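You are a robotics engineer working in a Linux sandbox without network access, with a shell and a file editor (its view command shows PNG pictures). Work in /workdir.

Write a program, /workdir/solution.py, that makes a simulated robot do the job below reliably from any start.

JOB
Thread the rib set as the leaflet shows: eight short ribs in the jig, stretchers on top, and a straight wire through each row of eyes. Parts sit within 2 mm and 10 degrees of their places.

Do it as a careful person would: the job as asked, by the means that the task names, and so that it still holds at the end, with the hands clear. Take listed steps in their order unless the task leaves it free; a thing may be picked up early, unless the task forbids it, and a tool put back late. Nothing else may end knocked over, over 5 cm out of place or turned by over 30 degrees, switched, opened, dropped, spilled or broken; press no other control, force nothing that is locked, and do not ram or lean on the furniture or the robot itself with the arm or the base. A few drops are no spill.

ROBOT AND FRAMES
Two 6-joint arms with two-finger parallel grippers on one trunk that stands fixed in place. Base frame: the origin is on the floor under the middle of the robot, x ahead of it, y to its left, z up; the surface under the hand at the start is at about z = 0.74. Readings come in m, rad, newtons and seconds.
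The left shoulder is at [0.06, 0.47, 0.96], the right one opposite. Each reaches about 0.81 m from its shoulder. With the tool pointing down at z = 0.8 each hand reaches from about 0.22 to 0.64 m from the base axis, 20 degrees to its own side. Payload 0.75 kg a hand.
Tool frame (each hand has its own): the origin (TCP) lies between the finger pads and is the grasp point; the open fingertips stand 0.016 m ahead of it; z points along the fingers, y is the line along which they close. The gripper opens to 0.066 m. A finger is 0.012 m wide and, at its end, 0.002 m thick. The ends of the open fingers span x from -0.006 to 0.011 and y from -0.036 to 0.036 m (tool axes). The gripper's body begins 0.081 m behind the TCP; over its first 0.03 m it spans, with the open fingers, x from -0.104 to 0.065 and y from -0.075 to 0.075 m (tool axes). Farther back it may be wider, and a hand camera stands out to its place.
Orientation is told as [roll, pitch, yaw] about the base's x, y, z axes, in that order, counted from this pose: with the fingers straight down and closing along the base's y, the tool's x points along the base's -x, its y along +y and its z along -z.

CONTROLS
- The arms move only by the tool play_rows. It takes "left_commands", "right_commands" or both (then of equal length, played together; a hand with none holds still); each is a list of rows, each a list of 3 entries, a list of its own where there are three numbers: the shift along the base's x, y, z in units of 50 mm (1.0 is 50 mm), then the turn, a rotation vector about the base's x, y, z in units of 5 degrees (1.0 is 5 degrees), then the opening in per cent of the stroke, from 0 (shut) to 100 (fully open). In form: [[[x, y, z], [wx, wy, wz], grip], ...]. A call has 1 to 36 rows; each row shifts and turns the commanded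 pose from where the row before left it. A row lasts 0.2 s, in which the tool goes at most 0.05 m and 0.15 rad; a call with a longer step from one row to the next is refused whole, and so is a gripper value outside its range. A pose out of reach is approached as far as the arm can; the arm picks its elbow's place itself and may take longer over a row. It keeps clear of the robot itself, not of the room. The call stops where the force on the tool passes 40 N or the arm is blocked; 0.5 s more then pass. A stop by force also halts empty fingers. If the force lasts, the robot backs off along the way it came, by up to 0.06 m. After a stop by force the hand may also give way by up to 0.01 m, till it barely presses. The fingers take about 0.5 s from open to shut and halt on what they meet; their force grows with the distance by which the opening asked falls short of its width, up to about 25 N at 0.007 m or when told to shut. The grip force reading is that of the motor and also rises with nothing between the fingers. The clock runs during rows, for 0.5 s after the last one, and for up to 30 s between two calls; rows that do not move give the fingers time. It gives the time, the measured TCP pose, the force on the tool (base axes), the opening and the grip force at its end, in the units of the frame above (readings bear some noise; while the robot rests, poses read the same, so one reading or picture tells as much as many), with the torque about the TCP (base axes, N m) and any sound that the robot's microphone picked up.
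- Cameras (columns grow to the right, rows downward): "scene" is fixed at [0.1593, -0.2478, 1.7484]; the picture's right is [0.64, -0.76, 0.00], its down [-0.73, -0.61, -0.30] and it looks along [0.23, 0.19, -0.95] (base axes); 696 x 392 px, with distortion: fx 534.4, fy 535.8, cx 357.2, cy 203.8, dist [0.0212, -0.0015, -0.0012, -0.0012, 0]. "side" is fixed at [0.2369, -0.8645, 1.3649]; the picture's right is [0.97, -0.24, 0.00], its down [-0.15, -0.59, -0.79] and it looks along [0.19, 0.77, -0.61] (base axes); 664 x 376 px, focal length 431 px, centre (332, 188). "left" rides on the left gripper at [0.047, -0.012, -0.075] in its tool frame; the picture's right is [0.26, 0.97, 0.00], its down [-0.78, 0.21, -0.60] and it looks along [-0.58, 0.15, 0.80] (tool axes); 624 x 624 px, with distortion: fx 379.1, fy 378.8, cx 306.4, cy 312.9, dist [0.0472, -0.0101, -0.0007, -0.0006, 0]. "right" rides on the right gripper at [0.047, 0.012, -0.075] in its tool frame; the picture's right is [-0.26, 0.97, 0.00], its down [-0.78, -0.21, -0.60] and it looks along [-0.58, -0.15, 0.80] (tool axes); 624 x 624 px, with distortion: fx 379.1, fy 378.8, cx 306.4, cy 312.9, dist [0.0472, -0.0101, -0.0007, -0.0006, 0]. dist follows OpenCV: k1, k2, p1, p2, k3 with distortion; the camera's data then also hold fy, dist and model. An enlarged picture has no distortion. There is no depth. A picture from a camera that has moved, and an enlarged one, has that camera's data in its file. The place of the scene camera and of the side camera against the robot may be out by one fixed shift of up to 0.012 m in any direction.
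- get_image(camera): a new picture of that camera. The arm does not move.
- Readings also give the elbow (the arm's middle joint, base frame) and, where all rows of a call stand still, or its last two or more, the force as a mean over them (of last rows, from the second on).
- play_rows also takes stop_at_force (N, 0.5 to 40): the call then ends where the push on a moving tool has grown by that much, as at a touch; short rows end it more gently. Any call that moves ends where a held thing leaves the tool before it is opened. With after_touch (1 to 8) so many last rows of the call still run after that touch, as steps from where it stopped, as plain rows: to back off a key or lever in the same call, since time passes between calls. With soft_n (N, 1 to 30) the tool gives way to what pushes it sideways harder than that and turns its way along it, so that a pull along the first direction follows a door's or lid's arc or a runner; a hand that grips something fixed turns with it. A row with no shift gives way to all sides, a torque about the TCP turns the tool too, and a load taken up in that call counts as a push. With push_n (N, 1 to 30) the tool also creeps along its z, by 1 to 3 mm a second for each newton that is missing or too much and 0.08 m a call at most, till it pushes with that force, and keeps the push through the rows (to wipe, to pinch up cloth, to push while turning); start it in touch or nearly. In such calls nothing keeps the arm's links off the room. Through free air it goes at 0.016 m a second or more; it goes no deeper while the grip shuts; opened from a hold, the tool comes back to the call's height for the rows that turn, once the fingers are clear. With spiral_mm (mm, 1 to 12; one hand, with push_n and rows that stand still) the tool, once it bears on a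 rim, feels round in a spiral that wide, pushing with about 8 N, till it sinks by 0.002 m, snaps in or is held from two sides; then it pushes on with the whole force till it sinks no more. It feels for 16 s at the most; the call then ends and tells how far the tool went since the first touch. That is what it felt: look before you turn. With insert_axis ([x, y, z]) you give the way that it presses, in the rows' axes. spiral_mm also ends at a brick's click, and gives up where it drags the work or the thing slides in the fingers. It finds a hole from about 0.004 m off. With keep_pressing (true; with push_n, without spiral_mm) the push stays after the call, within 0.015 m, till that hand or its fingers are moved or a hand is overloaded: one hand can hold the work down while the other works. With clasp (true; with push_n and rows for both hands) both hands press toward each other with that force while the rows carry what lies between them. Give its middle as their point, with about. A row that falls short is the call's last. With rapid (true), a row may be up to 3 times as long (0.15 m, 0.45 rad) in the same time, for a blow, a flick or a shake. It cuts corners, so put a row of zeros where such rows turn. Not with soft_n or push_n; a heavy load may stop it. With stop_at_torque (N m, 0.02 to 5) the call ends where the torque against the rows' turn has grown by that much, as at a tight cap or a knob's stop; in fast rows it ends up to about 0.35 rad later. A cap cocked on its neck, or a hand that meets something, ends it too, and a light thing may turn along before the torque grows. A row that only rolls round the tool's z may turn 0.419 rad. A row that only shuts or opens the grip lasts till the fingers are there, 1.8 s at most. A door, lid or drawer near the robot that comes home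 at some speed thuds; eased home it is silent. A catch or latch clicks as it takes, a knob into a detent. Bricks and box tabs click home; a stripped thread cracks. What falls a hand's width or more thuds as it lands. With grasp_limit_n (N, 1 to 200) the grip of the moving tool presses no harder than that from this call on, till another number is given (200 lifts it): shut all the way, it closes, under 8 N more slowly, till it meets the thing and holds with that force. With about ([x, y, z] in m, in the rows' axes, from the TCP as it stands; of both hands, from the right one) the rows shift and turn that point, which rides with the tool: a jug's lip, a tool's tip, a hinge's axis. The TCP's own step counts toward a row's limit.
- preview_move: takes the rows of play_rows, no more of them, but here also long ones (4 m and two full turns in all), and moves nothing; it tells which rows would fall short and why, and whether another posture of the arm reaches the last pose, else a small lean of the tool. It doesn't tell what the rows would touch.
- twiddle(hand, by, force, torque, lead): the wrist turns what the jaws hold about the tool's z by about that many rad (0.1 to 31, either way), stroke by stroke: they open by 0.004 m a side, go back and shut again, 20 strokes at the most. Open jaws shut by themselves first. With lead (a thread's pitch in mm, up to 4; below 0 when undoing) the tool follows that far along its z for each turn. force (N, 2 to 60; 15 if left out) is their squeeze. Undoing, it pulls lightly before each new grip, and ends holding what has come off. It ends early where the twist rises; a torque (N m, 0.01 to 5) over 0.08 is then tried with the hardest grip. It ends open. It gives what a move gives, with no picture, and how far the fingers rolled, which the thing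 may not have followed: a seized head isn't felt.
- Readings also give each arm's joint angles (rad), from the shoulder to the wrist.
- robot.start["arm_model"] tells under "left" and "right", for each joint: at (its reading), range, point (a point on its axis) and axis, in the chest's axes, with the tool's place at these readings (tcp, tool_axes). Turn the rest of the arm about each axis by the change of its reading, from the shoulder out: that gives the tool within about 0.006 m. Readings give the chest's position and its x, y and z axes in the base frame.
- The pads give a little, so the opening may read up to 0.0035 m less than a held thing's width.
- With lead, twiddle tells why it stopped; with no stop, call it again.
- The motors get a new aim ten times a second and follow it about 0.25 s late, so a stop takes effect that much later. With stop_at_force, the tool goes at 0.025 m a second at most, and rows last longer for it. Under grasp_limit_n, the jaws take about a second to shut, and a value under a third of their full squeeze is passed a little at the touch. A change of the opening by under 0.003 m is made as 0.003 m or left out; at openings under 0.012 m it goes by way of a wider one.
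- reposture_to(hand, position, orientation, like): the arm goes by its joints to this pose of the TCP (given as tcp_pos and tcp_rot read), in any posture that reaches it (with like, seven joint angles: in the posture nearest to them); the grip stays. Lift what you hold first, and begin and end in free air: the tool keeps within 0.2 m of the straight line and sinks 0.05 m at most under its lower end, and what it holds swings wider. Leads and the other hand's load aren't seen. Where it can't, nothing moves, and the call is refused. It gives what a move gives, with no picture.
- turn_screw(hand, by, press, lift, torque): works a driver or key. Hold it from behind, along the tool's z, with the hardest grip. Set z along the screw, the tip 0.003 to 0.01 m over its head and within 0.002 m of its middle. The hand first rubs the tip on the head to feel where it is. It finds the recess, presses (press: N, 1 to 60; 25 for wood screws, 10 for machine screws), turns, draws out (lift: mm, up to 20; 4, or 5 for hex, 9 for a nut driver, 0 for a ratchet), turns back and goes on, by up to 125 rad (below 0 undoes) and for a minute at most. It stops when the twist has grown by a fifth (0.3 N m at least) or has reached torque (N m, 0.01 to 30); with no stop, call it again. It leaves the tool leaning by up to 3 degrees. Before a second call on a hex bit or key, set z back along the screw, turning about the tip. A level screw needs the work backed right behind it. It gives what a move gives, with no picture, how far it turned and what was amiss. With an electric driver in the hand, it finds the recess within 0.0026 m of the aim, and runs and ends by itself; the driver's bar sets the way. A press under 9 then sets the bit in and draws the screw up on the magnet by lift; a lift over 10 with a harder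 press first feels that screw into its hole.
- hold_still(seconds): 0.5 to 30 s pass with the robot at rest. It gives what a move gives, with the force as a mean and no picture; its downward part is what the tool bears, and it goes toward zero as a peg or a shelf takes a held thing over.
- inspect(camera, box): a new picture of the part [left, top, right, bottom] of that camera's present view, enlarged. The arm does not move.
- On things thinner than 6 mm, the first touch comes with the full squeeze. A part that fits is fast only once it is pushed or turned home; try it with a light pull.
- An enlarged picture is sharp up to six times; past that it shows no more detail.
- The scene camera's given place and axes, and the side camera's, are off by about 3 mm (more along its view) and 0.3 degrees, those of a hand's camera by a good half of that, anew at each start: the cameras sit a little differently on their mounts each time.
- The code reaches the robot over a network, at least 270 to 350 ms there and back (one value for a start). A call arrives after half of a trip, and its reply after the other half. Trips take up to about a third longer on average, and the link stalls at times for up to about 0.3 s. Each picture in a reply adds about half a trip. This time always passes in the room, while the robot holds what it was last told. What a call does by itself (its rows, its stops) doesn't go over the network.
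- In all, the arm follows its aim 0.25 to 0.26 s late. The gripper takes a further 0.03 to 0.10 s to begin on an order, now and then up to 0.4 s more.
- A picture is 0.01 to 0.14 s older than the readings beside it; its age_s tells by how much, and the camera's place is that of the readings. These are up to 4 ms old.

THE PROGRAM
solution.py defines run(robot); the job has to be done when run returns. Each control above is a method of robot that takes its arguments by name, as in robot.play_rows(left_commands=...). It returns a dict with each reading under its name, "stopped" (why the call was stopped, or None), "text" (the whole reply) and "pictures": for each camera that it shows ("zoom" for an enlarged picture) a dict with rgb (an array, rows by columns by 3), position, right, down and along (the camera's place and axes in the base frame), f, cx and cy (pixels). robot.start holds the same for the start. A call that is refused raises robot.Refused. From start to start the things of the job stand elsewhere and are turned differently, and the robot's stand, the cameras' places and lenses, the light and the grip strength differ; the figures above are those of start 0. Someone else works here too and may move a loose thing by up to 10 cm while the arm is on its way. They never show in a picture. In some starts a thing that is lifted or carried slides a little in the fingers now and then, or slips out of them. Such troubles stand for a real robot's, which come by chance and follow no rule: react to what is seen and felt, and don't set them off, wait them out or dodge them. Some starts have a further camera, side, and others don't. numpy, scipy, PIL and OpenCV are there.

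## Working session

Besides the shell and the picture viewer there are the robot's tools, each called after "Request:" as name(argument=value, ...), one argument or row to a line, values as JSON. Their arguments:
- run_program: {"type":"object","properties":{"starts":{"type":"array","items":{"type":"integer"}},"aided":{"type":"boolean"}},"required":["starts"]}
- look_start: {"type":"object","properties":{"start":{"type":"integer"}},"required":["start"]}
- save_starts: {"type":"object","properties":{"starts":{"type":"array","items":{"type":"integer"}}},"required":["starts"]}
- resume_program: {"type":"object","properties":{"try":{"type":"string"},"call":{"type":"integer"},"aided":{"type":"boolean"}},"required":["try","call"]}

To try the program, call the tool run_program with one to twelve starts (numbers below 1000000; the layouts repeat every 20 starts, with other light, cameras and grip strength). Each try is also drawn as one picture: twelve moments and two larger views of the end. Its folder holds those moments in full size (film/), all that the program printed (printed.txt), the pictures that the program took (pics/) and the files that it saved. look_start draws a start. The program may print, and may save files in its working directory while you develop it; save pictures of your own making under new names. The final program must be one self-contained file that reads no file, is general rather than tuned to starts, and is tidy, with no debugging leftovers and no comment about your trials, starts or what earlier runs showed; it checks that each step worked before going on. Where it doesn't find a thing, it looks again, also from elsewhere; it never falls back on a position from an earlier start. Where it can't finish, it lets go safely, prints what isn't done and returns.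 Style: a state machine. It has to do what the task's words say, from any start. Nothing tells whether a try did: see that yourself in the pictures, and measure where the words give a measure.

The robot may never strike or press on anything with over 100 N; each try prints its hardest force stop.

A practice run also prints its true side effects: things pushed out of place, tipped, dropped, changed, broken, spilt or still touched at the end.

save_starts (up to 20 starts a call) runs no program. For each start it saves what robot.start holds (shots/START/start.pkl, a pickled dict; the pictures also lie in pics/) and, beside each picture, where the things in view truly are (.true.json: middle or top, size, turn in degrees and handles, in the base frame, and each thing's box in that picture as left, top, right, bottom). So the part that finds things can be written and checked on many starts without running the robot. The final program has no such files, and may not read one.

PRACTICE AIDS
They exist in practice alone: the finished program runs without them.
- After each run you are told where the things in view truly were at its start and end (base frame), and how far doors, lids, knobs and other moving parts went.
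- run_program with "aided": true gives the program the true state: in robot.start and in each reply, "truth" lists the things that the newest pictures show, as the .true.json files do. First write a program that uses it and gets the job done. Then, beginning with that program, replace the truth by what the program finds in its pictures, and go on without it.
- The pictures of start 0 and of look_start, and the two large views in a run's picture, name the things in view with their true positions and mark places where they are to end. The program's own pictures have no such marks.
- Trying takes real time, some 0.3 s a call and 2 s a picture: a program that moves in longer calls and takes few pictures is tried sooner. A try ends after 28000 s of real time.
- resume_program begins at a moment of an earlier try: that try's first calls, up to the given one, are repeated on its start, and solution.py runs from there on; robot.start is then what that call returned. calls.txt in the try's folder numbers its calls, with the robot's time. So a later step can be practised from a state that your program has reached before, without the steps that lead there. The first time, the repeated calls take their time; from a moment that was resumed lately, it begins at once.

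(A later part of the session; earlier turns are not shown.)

View /workdir/tmp/s1.png

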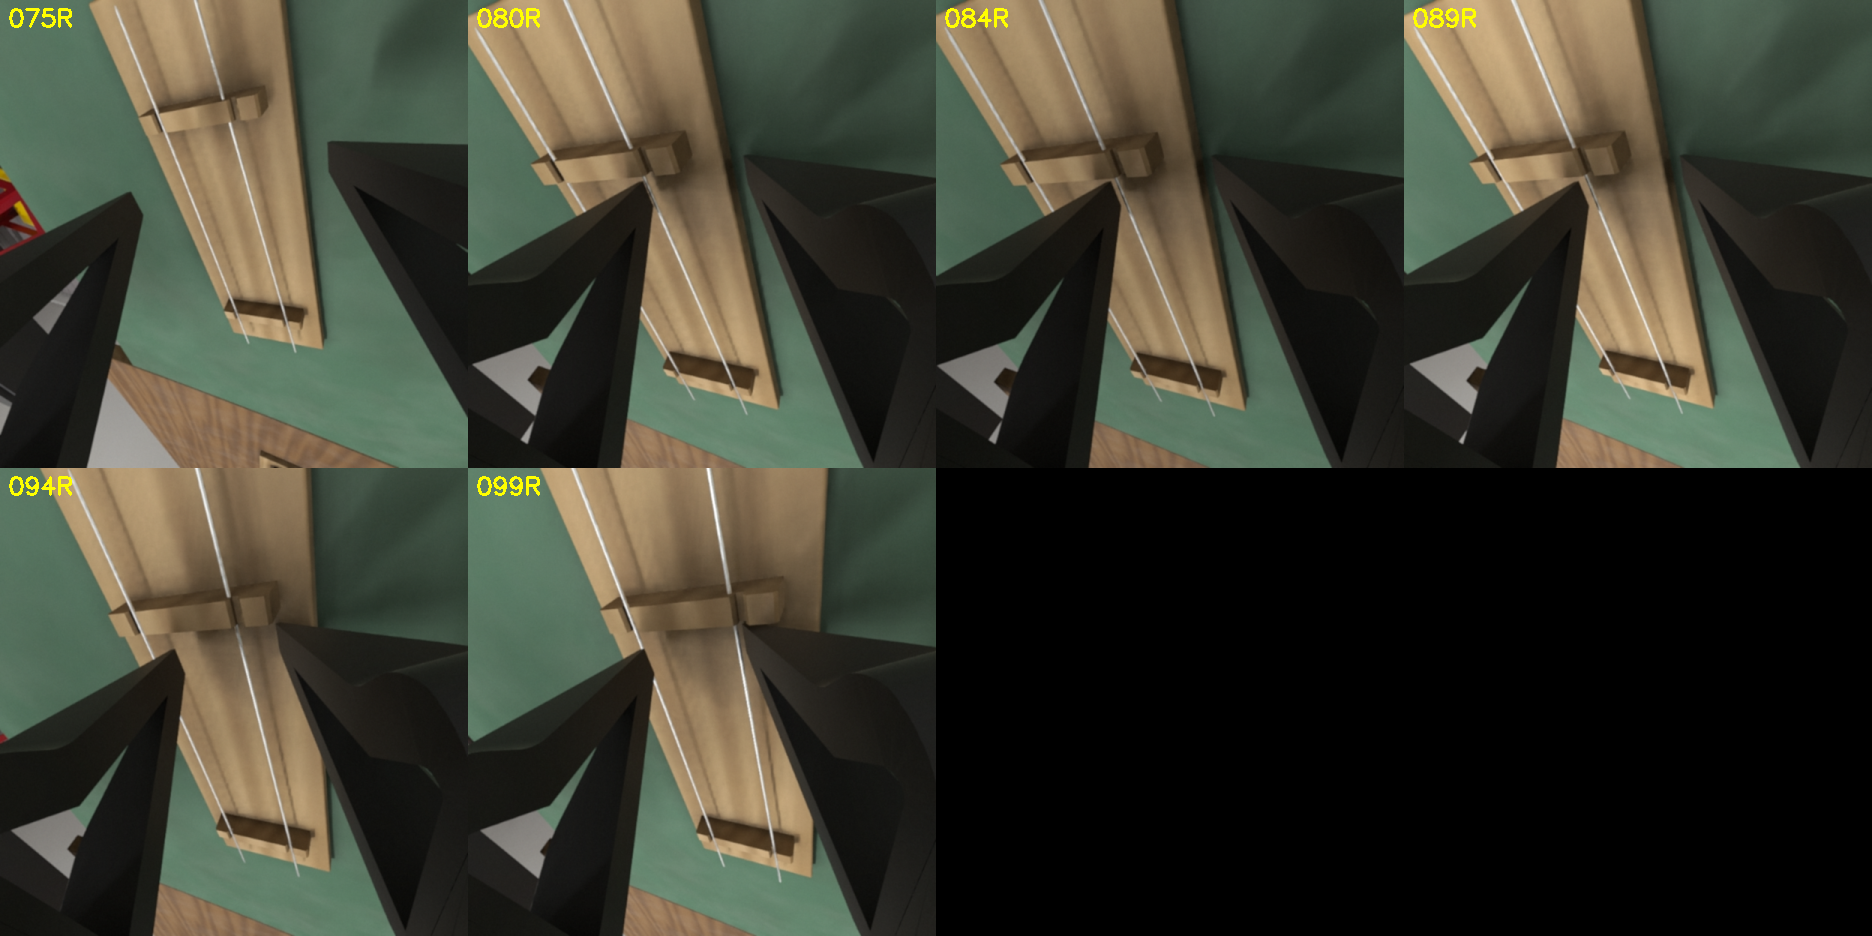

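```bash
cd /workdir && ls && cat build.sh && diff -rq src tmp/src_v5; wc -l src/*.py tmp/final_v5.py; cat tmp/exp13.py
```

```text
__pycache__
an1.py
an2.py
an3.py
an4.py
an5.py
an6.py
ba0.py
ba1.py
build.sh
devlib.py
dv.py
e1.py
e2.py
err1.py
fing.py
fing2.py
fing3.py
fing4.py
fing5.py
fing6.py
hold1.py
hold2.py
hold3.py
jig2.py
kin0.py
kin1.py
models.py
mont.py
pics
plot.py
replay.py
runlib.py
runs
shapefit.py
shots
show.py
sim.py
solution.py
src
start0
t1.py
t10.py
t11.py
t12.py
t2.py
t3.py
t4.py
t5.py
t6.py
t7.py
t8.py
t9.py
tmp
vis0.py
vis1.py
vis2.py
wh1.py
#!/bin/bash
cd /workdir
cat src/p[0-9]_*.py > src/final.py
sed 's/^        self.count, self.share = len(weight), weight.mean()$/&; self.weights, self.found, self.cov = weight, marks, np.linalg.inv(self.info + prior)/' src/final.py > src/main.py
if [ "$1" = final ]; then cp src/final.py solution.py; else cat src/main.py src/harness.py $1 > solution.py; fi
python3 -m py_compile solution.py
  1642 src/final.py
    98 src/harness.py
  1642 src/main.py
   202 src/p1_shapes.py
   347 src/p2_vision.py
   379 src/p3_arm.py
   138 src/p4_parts.py
   187 src/p5_bench.py
   389 src/p6_job.py
  1642 tmp/final_v5.py
  6666 total

def _tr(tag):
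    r=_H.calls[-1][2]
    _print(tag,'F',r.get('right_contact_force'),*['%s %s y%.0f t%.0f z%s;'%(x['name'][0],np.round(np.array(x['centre'])*1e3).astype(int),x['yaw'],x.get('tilt',0),np.round(np.array(x['foot_top_z'])*1e3-740).astype(int)) for x in r.get('truth') or [] if 'wire' in x['name'] and x['centre'][1]<-.2])
def _setup(robot):
    j=Job(robot); a=j.right; a.grip(15); a.move(a.tool@shift(z=-40),pace=14); a.travel(shift(330,-280,1000)@DOWN,STROKE)
    pics={n:robot.get_image(camera=n)['pictures'][n] for n in ('scene','right')}; robot.start=dict(robot.start,pictures=pics)
    a.calibrate(a.view(pics['right'])); c=ColourMap([View(pics['scene']),a.view(pics['right'])]); j.wire_rack.place_by(c); j.jig.place_by(c)
    return j,a,j.wire_rack
def _wires(j):
    t=j.wire_rack; sights=j.overviews(t,[j.right]); out=[]
    for y in WIRE_SLOTS:
        w=Wire.find(t,shift(0,y,WIRE_SEAT),sights)
        if w:
            off=apply(w.place,[(-70,0,0),(70,0,0)])-[(-70,y,WIRE_SEAT),(70,y,WIRE_SEAT)]; _print('wire',y,off.ravel()); out.append((w,off[:,1]))
    return out

def _off(j,w):
    a,t=j.right,j.wire_rack; t.disturb(3); v=a.view(); f=j.locate(t,v)
    ok=w.fit([(v,f)],spread((1,1,0.3),(0.06,0.002,0.015)))
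    y=18*np.sign(w.place[1,3]); s=np.sign(w.place[0,0])
    return apply(w.place,[(-70*s,0,0),(70*s,0,0)])[:,1]-y, round(ok,2)
def _main(robot):
    j,a,t=_setup(robot); w,off=max(_wires(j),key=lambda o:np.abs(o[1]).max()); k=np.abs(off).argmax(); way=2*k-1; side=np.sign(off[k])
    A=apply(w.place,(way*55,0,0))*(1,1,0)+(0,0,12); B=np.array([A[0],-side*37.5,3.5]); D=np.linalg.norm(A-B)
    roll=np.degrees(np.arcsin(side*8.5/D))
    poses=[shift(*(A+B)/2)@turn('x',roll)@turn('z',yaw)@turn('y',-lean)@DOWN@shift(-PAD_MIDDLE,0,-FINGER_END) for lean in (0,-12,12) for yaw in (0,180)]
    _print('D',D,'roll',roll,[round(j.ease(a,t,p),2) for p in poses])
    p=max(poses,key=lambda p:j.ease(a,t,p)); j.visit(a,t,shift(z=45)@p,STROKE); j.locate(t,a.view()); wide=min(D+9,STROKE); a.grip(wide)
    g=lambda z:j.atlas.goal(t,a,shift(z=z)@p)
    a.move(g(20),pace=10); a.settle(g(20)); a.move(g(0),pace=6); a.settle(g(0)); _print('at',_off(j,w))
    for F in (2,4,8,14,22,200):
        a.squeeze=F; a.grip(0); wd=a.width; ff=_H.calls[-1][2]['right_finger_force']; a.squeeze=200; a.grip(wide); o=_off(j,w); _print(F,'w %.1f ff %.1f'%(wd,ff),o)
        if abs(o[0][k])<1 or o[0][k]*side<0: break
        a.move(g(0),pace=6)
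    a.move(shift(z=30)@a.tool,pace=10)
    _wires(j)
```

```bash
cd /workdir && cat src/p6_job.py
```

```text
# ---------------------------------------------------------------------------------------------------------- the job

class Job(Bench):
    """The state machine.  Each state is a method that does one step, checks it and returns the next state."""

    MOST_SETBACKS = 8       # in a row, with no new part in its place

    def __init__(self, robot):
        super().__init__(robot)
        self.ribs, self.filled, self.threaded = [], [False] * 8, [False] * 2
        self.part = self.slot = self.route = self.row = self.berth = self.lean = self.roll = self.pushes = None
        self.faults = (Trouble, robot.Refused, np.linalg.LinAlgError)
        self.inserted = self.fed = False        # whether the wire in work is in its comb, and went in as it should

    def run(self):
        state, most_done = self.calibrate, 0
        while state:
            try:
                state = state()
            except self.faults as trouble:
                print(f"Setback: {trouble}.")
                self.setbacks += 1
                state = self.recover if self.setbacks <= self.MOST_SETBACKS else self.finish
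            if sum(self.filled + self.threaded) > most_done:
                most_done, self.setbacks = sum(self.filled + self.threaded), 0

    def calibrate(self):
        """Finds how the hand cameras sit, and roughly where the things stand."""
        pictures = self.robot.start["pictures"]
        views = [View(picture) for name, picture in pictures.items() if name not in ("left", "right")]
        for arm in self.arms:
            picture = pictures[arm.name]
            if arm.calibrate(arm.view(picture)):
                views.append(arm.view(picture))
        colours = ColourMap(views)
        for thing in (self.jig, self.rack, self.wire_rack):
            thing.place_by(colours)
        return self.survey

    def survey(self):
        """Looks where the ribs lie."""
        for arm, yaw in itertools.product(self.arms, (0, 50, -50)):
            if not arm.calibrated:
                self.park(arm.mate)
                arm.travel(shift(400, 250 * arm.side, 950) @ turn("z", yaw + 8 * self.whim()) @ DOWN, STROKE)
                arm.calibrate(arm.view())
        if not all(arm.calibrated for arm in self.arms):
            raise Trouble("a hand camera does not show the fingers")
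        in_jig, before = self.ribs_in(self.jig, map(jig_seat, range(8)), self.arms), self.filled
        self.filled = [rib is not None and rib.seated(slot) for slot, rib in enumerate(in_jig)]
        if np.greater(before, self.filled).any():
            raise Trouble("a rib seems to have left its slot")
        ready = all(self.filled) or any(self.threaded)
        if self.inserted:
            return self.check_wire if ready and self.fed and self.part.mishaps < 3 else self.draw_wire
        if ready:
            return self.finish if all(self.threaded) else self.take_wire
        in_rack = self.ribs_in(self.rack, [shift(0, y, RACK_SEAT) for y in RACK_SLOTS], [self.left])
        self.ribs = [rib for rib, done in zip(in_jig + in_rack, self.filled + [False] * 8) if rib and not done]
        if len(self.ribs) < self.filled.count(False):
            raise Trouble("a rib is missing")
        return self.choose

    def recover(self):
        """Takes empty hands clear, looks afresh, and goes on from where the job stands."""
        for arm in self.free_arms():
            if arm.tool[2, 3] < TABLE + 140:
                arm.grip(max(arm.opening, 14) if arm.width > Rib.least_width else 0)
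                arm.move(arm.tool @ shift(z=-40), pace=14)
        if self.right.load and self.inserted:
            return self.withdraw_wire
        if self.setbacks > 1:
            for thing in (self.jig, self.rack, self.wire_rack):
                thing.disturb(10)
        for arm in self.arms:
            if arm.load:
                arm.load.mishaps += 1
                self.overview(self.jig, [arm.mate])
                if arm.load.mishaps < 3:
                    return self.carry_on()
                self.put_back(arm)
        return self.survey

    def finish(self):
        """Leaves both hands empty and clear, and tells what is not done."""
        for arm in sorted(self.arms, key=lambda arm: arm.load is not None):
            lay_back = self.withdraw_wire if self.inserted else functools.partial(self.put_back, arm)
            for way_out in (lay_back, arm.set_down):
                with contextlib.suppress(*self.faults):
                    if arm.load:
                        way_out()
            with contextlib.suppress(*self.faults):
                self.park(arm)
        for slot in np.flatnonzero(np.logical_not(self.filled)):
            print(f"Not done: the rib for slot {slot + 1} from the left.")
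        for row in np.flatnonzero(np.logical_not(self.threaded)):
            print(f"Not done: the wire through the {('top', 'stretcher')[row]} eyes.")

    def carry_on(self):
        """The state that takes a held part onward."""
        if isinstance(self.part, Wire):
            return self.feed_wire
        return self.pass_rib if len(self.route) > 1 else self.lay_rib

    # -------------------------------------------------------------------------------------------------------- ribs

    def routes(self, rib, slot):
        """The ways to bring a rib to a slot, each as its cost and the arms with their grips in turn."""
        firsts = [Rib.grip(70, lean) for lean in (0, -15, 10, -25)]
        for arm in self.arms:
            giving = [self.ease_of_taking(arm.mate, rib, first) for first in firsts]
            for lean in range(-20, 36, 5):
                grip = Rib.laying_grip(lean)
                laying = self.ease(arm, self.jig, jig_seat(slot) @ grip)
                options = [(self.ease_of_taking(arm, rib, grip), abs(lean - 5) / 400, [])]
                options += [(ease, 0.45 + abs(lean - 25) / 200 + rank / 100, [(arm.mate, first)])
                            for rank, (ease, first) in enumerate(zip(giving, firsts))
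                            if apply(first, GRIPPER_BODY)[:, 0].min() > apply(grip, GRIPPER_BODY)[:, 0].max() + 10]
                for taking, cost, before in options:
                    least = min(taking, laying)
                    if least > 0.02:
                        yield cost - 3 * least + 8 * max(0.12 - least, 0) + 0.06 * self.whim(), before + [(arm, grip)]

    def choose(self):
        """Shares the ribs out among the empty slots and takes up the leftmost; a rib that is in the way goes first."""
        slots = [slot for slot in range(8) if not self.filled[slot]]
        astray = [rib for rib in self.ribs if rib.thing is self.jig]
        ribs, slots = (astray, slots[:1]) if astray else (self.ribs, slots)
        best = [[min(self.routes(rib, slot), key=lambda route: route[0], default=(100, None)) for rib in ribs]
                for slot in slots]
        chosen = linear_sum_assignment([[cost for cost, _ in row] for row in best])[1][0]
        self.slot, self.part, self.route = slots[0], ribs[chosen], best[0][chosen][1]
        if self.route is None:
            raise Trouble("no arm can bring a rib to the next slot")
        return self.take_rib

    def take_rib(self):
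        (arm, grip), (layer, laying) = self.route[0], self.route[-1]
        self.make_sure(layer, self.jig, jig_seat(self.slot) @ laying)
        self.take(arm, self.part, grip)
        self.ribs.remove(self.part)
        arm.move(shift(z=14) @ arm.tool, pace=8)
        return self.carry_on()

    def pass_rib(self):
        """Hands the rib over above the table, for a slot or a turn that one arm alone can't reach."""
        (giver, _), (taker, grip) = self.route
        meeting = shift(380 + 15 * self.whim(), 0, TABLE + 95) @ turn("z", 90 * giver.side)
        self.park(taker)
        giver.travel(self.atlas.goal(self.jig, giver, inverse(self.jig.rest) @ meeting @ inverse(self.part.in_tool)))
        giving, sights, above = self.atlas.hand(self.jig, giver), [], grip @ shift(z=-50)
        rib = Rib(self.jig, giving @ self.part.in_tool)
        aside = max((turn("x", roll) @ above for roll in (-28, 28)),
                    key=lambda relative: self.ease(taker, self.jig, rib.place @ relative))
        for relative in (aside, above):
            view = self.look_from(taker, self.jig, rib.place @ relative)
            view.hidden.append((RIB_MASK, self.expected(self.jig, view) @ rib.place))
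            self.atlas.sight(self.jig, view)
            frame = self.expected(self.jig, view)
            view.hidden[-1] = (hand_mask(round(giver.width)), frame @ giving)
            sights.append((view, frame))
        self.aim_at(rib, sights, spread(2, (0.06, 0.003, 0.008)) + carry(shift(70), spread(0, (0, 0.03, 0))))
        self.close_on(taker, rib, grip)
        self.part, self.route, rib.place, giver.load = rib, self.route[1:], jig_seat(self.slot), None
        giver.grip(20)
        giver.move(giver.tool @ shift(z=-40))
        return self.lay_rib

    def lay_rib(self):
        """Lowers the rib into its slot, and lets go once the picture shows it down."""
        arm, rib, seat = self.route[0][0], self.part, jig_seat(self.slot)
        self.visit(arm, self.jig, shift(z=28) @ seat @ inverse(rib.in_tool))
        self.locate(self.jig, self.inspect_load(arm))
        for _ in range(3):
            self.lower(arm, self.jig, seat @ inverse(rib.in_tool))
            self.locate(self.jig, self.inspect_load(arm))
            if Rib(self.jig, self.atlas.hand(self.jig, arm) @ rib.in_tool).seated(self.slot, within=(2.5, 2.2, 4.5)):
                break
        arm.let_go()
        return self.check_rib

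    def check_rib(self):
        rib, = self.ribs_in(self.jig, [jig_seat(self.slot)], [self.route[0][0]])
        self.filled[self.slot] = rib is not None and rib.seated(self.slot)
        if not self.filled[self.slot]:
            raise Trouble("the rib is not seated")
        return self.survey if all(self.filled) else self.choose

    # ------------------------------------------------------------------------------------------------------- wires

    def plan_wire(self, wires):
        """Picks the wire, the hand's lean and its roll for feeding that the right arm finds easiest."""
        arm, options = self.right, []
        for lean, roll in itertools.product(range(-25, 11, 5), range(-35, 36, 5)):
            grip = Wire.grip(Wire.HOLD, lean)
            ease = self.ease(arm, self.jig, *[feeding(self.row, Wire.HOLD, roll, depth, 3, dip) @ grip
                                              for depth, dip in ((0, 0), (12, 16), (Wire.FED, 35))])
            for wire, first in itertools.product(wires, (0, -15, 15)):
                rolled = Wire(wire.thing, wire.place @ turn("x", first))
                least = min(ease, self.ease_of_taking(arm, rolled, grip))
                cost = (abs(lean + 15) + abs(first) + 2 * abs(roll)) / 500 + 0.01 * self.whim()
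                options.append((least - cost + 3 * min(least - 0.1, 0), rolled, lean, roll))
        _, self.part, self.lean, self.roll = max(options, key=lambda option: option[0])

    def take_wire(self):
        self.row, arm, wires = self.threaded.index(False), self.right, []
        self.make_sure(arm, self.jig, wire_seat(self.row) @ Wire.grip(WIRE_END, 0))
        sights = self.overviews(self.wire_rack, [arm])
        for wire in filter(None, (Wire.find(self.wire_rack, shift(0, y, WIRE_SEAT), sights) for y in WIRE_SLOTS)):
            wires += [wire, Wire(self.wire_rack, wire.place @ turn("z", 180))]
        if not wires:
            raise Trouble("a wire is missing")
        self.plan_wire(wires)
        self.berth = self.part.place
        self.take(arm, self.part, Wire.grip(Wire.HOLD, self.lean))
        return self.lift_wire

    def lift_wire(self):
        """Lifts the wire out and over the middle of its holder, to see that this stays behind."""
        arm, rack, down = self.right, self.wire_rack, self.right.tool
        lifted, aside = shift(z=14) @ down, -self.berth[1, 3]
        arm.move(lifted, pace=8)
        arm.move(shift(*aside * rack.rest[:3, 1]) @ lifted, pace=10)
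        view = arm.view()
        stayed, followed = (Fit(rack.shape, [(view, self.expected(rack, view))], guess, spread((1, 1.5, 3), 0.01)).share
                            for guess in (np.eye(4), shift(0, aside, 6)))
        if followed < stayed + 0.2:
            return self.feed_wire
        arm.move(lifted, down, pace=8, free=False)
        arm.let_go()
        raise Trouble("the holder comes along with the wire")

    def feeding(self, depth, rise=3.0, dip=0.0, aside=0.0):
        return feeding(self.row, self.part.hold(), self.roll, depth, rise, dip, aside)

    def slide(self, depth, place, pace):
        """Moves the held wire to a pose in which its tip is this deep in the comb, and tells whether it ran freely."""
        arm, goal = self.right, self.holding(self.right, place)
        arm.move(goal, pace=pace)
        self.part.place = wire_seat(self.row) @ shift(WIRE_END + COMB_END - depth)
        return arm.miss(goal)[0] < 5

    def feed_wire(self):
        """Works the tip down into the groove and slides it along the floor till the wire's middle is over the comb."""
        arm, wire, side = self.right, self.part, 1 if self.roll >= 0 else -1
        self.visit(arm, self.jig, self.feeding(Wire.FED - 5, 24, -24) @ inverse(wire.in_tool))
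        self.locate(self.jig, self.inspect_load(arm))
        over = self.feeding(7, 11, -9, 2 * side)
        arm.move(self.holding(arm, self.feeding(7, 24, -24)), self.holding(arm, over), pace=20)
        self.inspect_load(arm)
        arm.settle(self.holding(arm, over))
        self.inserted, self.fed, wire.thing, wire.place = True, False, self.jig, over
        for depth, dip, sway in Wire.ENTRY + [(depth, 3.5, -0.7) for depth in np.linspace(30, Wire.FED, 5)]:
            pressed, lying = self.feeding(depth, 3, dip, side * sway), self.feeding(depth, 3, 0, side * sway)
            wire.in_tool = wire.in_tool @ inverse(pressed) @ lying
            if not self.slide(depth, lying, 4):
                raise Trouble("the wire catches")
        return self.release_wire

    def release_wire(self):
        self.jig.disturb(0.5)
        self.fed, self.pushes, self.part.mishaps = True, 0, 0
        self.right.let_go()
        return self.check_wire

    def draw_wire(self):
        """Takes hold again, well clear of the comb, of a wire that has to come out; far in, it takes two pulls."""
        arm = self.right
        self.park(arm.mate)
        with contextlib.suppress(Trouble):
            self.watch_wire(arm)
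        hold = np.clip(COMB_END + 42 - self.overhang(), -50, WIRE_END - 4)
        self.take(arm, self.part, turn("x", self.roll) @ Wire.grip(hold, self.lean) @ shift(z=1.5))
        if hold < 58:
            return self.withdraw_wire
        self.pull(Wire.FED - 5)
        arm.let_go()
        self.watch_wire(arm)
        if self.overhang() < COMB_END - 15:
            raise Trouble("the wire has not come out")
        return self.draw_wire

    def withdraw_wire(self):
        """Pulls the held wire out of the comb and lays it back, for a fresh grip."""
        arm, wire, in_comb = self.right, self.part, self.part.place
        self.pull(-10)
        arm.move(arm.tool @ shift(z=-20), pace=8)
        try:
            self.inspect_load(arm)
        except Trouble:
            arm.load, wire.place = None, in_comb
            raise
        self.inserted, wire.thing, wire.place, wire.mishaps = False, self.wire_rack, self.berth, 3
        self.put_back(arm)
        return self.survey

    def pull(self, last):
        """Pulls the held wire back till its tip is at this depth.  One that binds is let go, if it will stay."""
        first, self.fed, self.right.squeeze = WIRE_END + COMB_END - self.overhang(), False, Wire.PULLING_SQUEEZE
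        for depth in np.linspace(first, last, int(abs(first - last) // 18) + 2)[1:]:
            if not self.slide(depth, self.feeding(depth, 4 - depth / 60), 6):
                self.jig.disturb(3)
                if depth > 50:
                    self.right.let_go()
                raise Trouble("the wire binds")

    def overhang(self):
        """How far the wire lies to the right of its place."""
        return (inverse(wire_seat(self.row)) @ self.part.place)[0, 3]

    def watch_wire(self, arm):
        """Fits the wire's end on an arm's side of the comb in two views, and checks that it lies in the groove."""
        wire, seat, sights = self.part, wire_seat(self.row), []
        (x, top), end = COMBS[self.row], WIRE_END + max(-arm.side * self.overhang(), 0)
        targets = [(x, arm.side * y, top - 5) for y in np.linspace(30, end + 20, 8)]
        for tilts in ((-28,), (12, 4, -4)):
            spots = [(x + np.sign(x) * 150 * np.tan(np.radians(tilt)), arm.side * (end / 2 + back), top + 150)
                     for tilt in tilts for back in (25, 70)]
            view = self.look_from(arm, self.jig, self.vantage([arm], self.jig, spots, targets)[1])
            sights.append((view, self.locate(self.jig, view)))
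        guess, mouth = seat @ shift(self.overhang()), shift(-arm.side * COMB_END - self.overhang())
        fits = [Fit(None, sights, guess, carry(mouth, doubt), [(COMB_MASK, np.eye(4))], Ridges)
                for doubt in (spread(0.4, 0.004), spread((1, 1.5, 3), (0.01, 0.03, 0.012)))]
        fit = max(fits, key=lambda fit: fit.share)
        if fit.count < 8 or fit.share < 0.45:
            raise Trouble("the wire is not where it was")
        wire.place = fit.pose
        if not wire.fit_along(sights):
            raise Trouble("the wire's end is not to be seen")
        stations = np.outer((COMB_END + arm.side * self.overhang(), WIRE_END), (-arm.side, 0, 0))
        if np.abs(apply(inverse(seat) @ wire.place, stations)[:, 1:]).max() > 2.1:
            wire.mishaps += 2
            raise Trouble("the wire has left its groove")

    def check_wire(self):
        """Looks at the wire's outer end, and at both ends once it is near its place."""
        overhangs = []
        for arm in self.arms if self.overhang() < 5 else [self.right]:
            self.park(arm.mate)
            self.watch_wire(arm)
            overhangs.append(self.overhang())
        self.part.place = wire_seat(self.row) @ shift(np.mean(overhangs))
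        if abs(self.overhang()) > (1.2 if self.pushes < 4 else 1.7):
            return self.push_wire
        self.threaded[self.row], self.inserted = True, False
        return self.survey

    def push_wire(self):
        """Pushes the wire to its place with the back of a finger, while the other hand watches it come out."""
        wire, seat = self.part, wire_seat(self.row)
        arm = self.right if self.overhang() > 0 else self.left
        way, out = -arm.side, abs(self.overhang())
        self.pushes += 1
        if self.pushes % 5 == 0:
            raise Trouble("the wire will not stay in the middle")
        line_up = seat @ turn("z", 90 - 90 * way)
        pusher = max((Wire.pusher(lean, side) for lean in (0, -10, 10, -20, 20, -30, 30, -35, 35) for side in (1, -1)),
                     key=lambda pusher: self.ease(arm, self.jig, line_up @ pusher, line_up @ shift(out + 12) @ pusher))

        def behind(mm, rise):
            return self.atlas.goal(self.jig, arm, line_up @ shift(mm, 0, rise) @ pusher)

        self.visit(arm, self.jig, line_up @ shift(out + 12, 0, 20) @ pusher, 0)
        arm.move(behind(out + 12, -1), behind(out + 7, -1), pace=8)
        arm.settle(behind(out + 7, -1))
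        for at in np.linspace(out, 4, int(out // 18) + 2)[1:] if out > 5 else [out + 1]:
            arm.move(behind(at, 1 - 2 * at / max(out, 5)), pace=5)
            wire.place = seat @ shift(way * min(at, out))
            if arm.miss(behind(at, 0))[0] > 6:
                wire.mishaps += 1
                raise Trouble("the wire catches")
        self.watch_wire(arm.mate)
        for _ in range(5):
            if way * self.overhang() < 0.8:
                break
            at = (inverse(line_up) @ self.atlas.hand(self.jig, arm) @ inverse(pusher))[0, 3]
            at -= 0.85 * way * self.overhang()
            arm.move(behind(at, 1), pace=2)
            view = arm.mate.view()
            if not wire.fit_along([(view, self.locate(self.jig, view))]):
                raise Trouble("the wire's end is not to be seen")
        arm.move(behind(at + 10, 3), pace=8)
        return self.check_wire


def run(robot):
    Job(robot).run()
```

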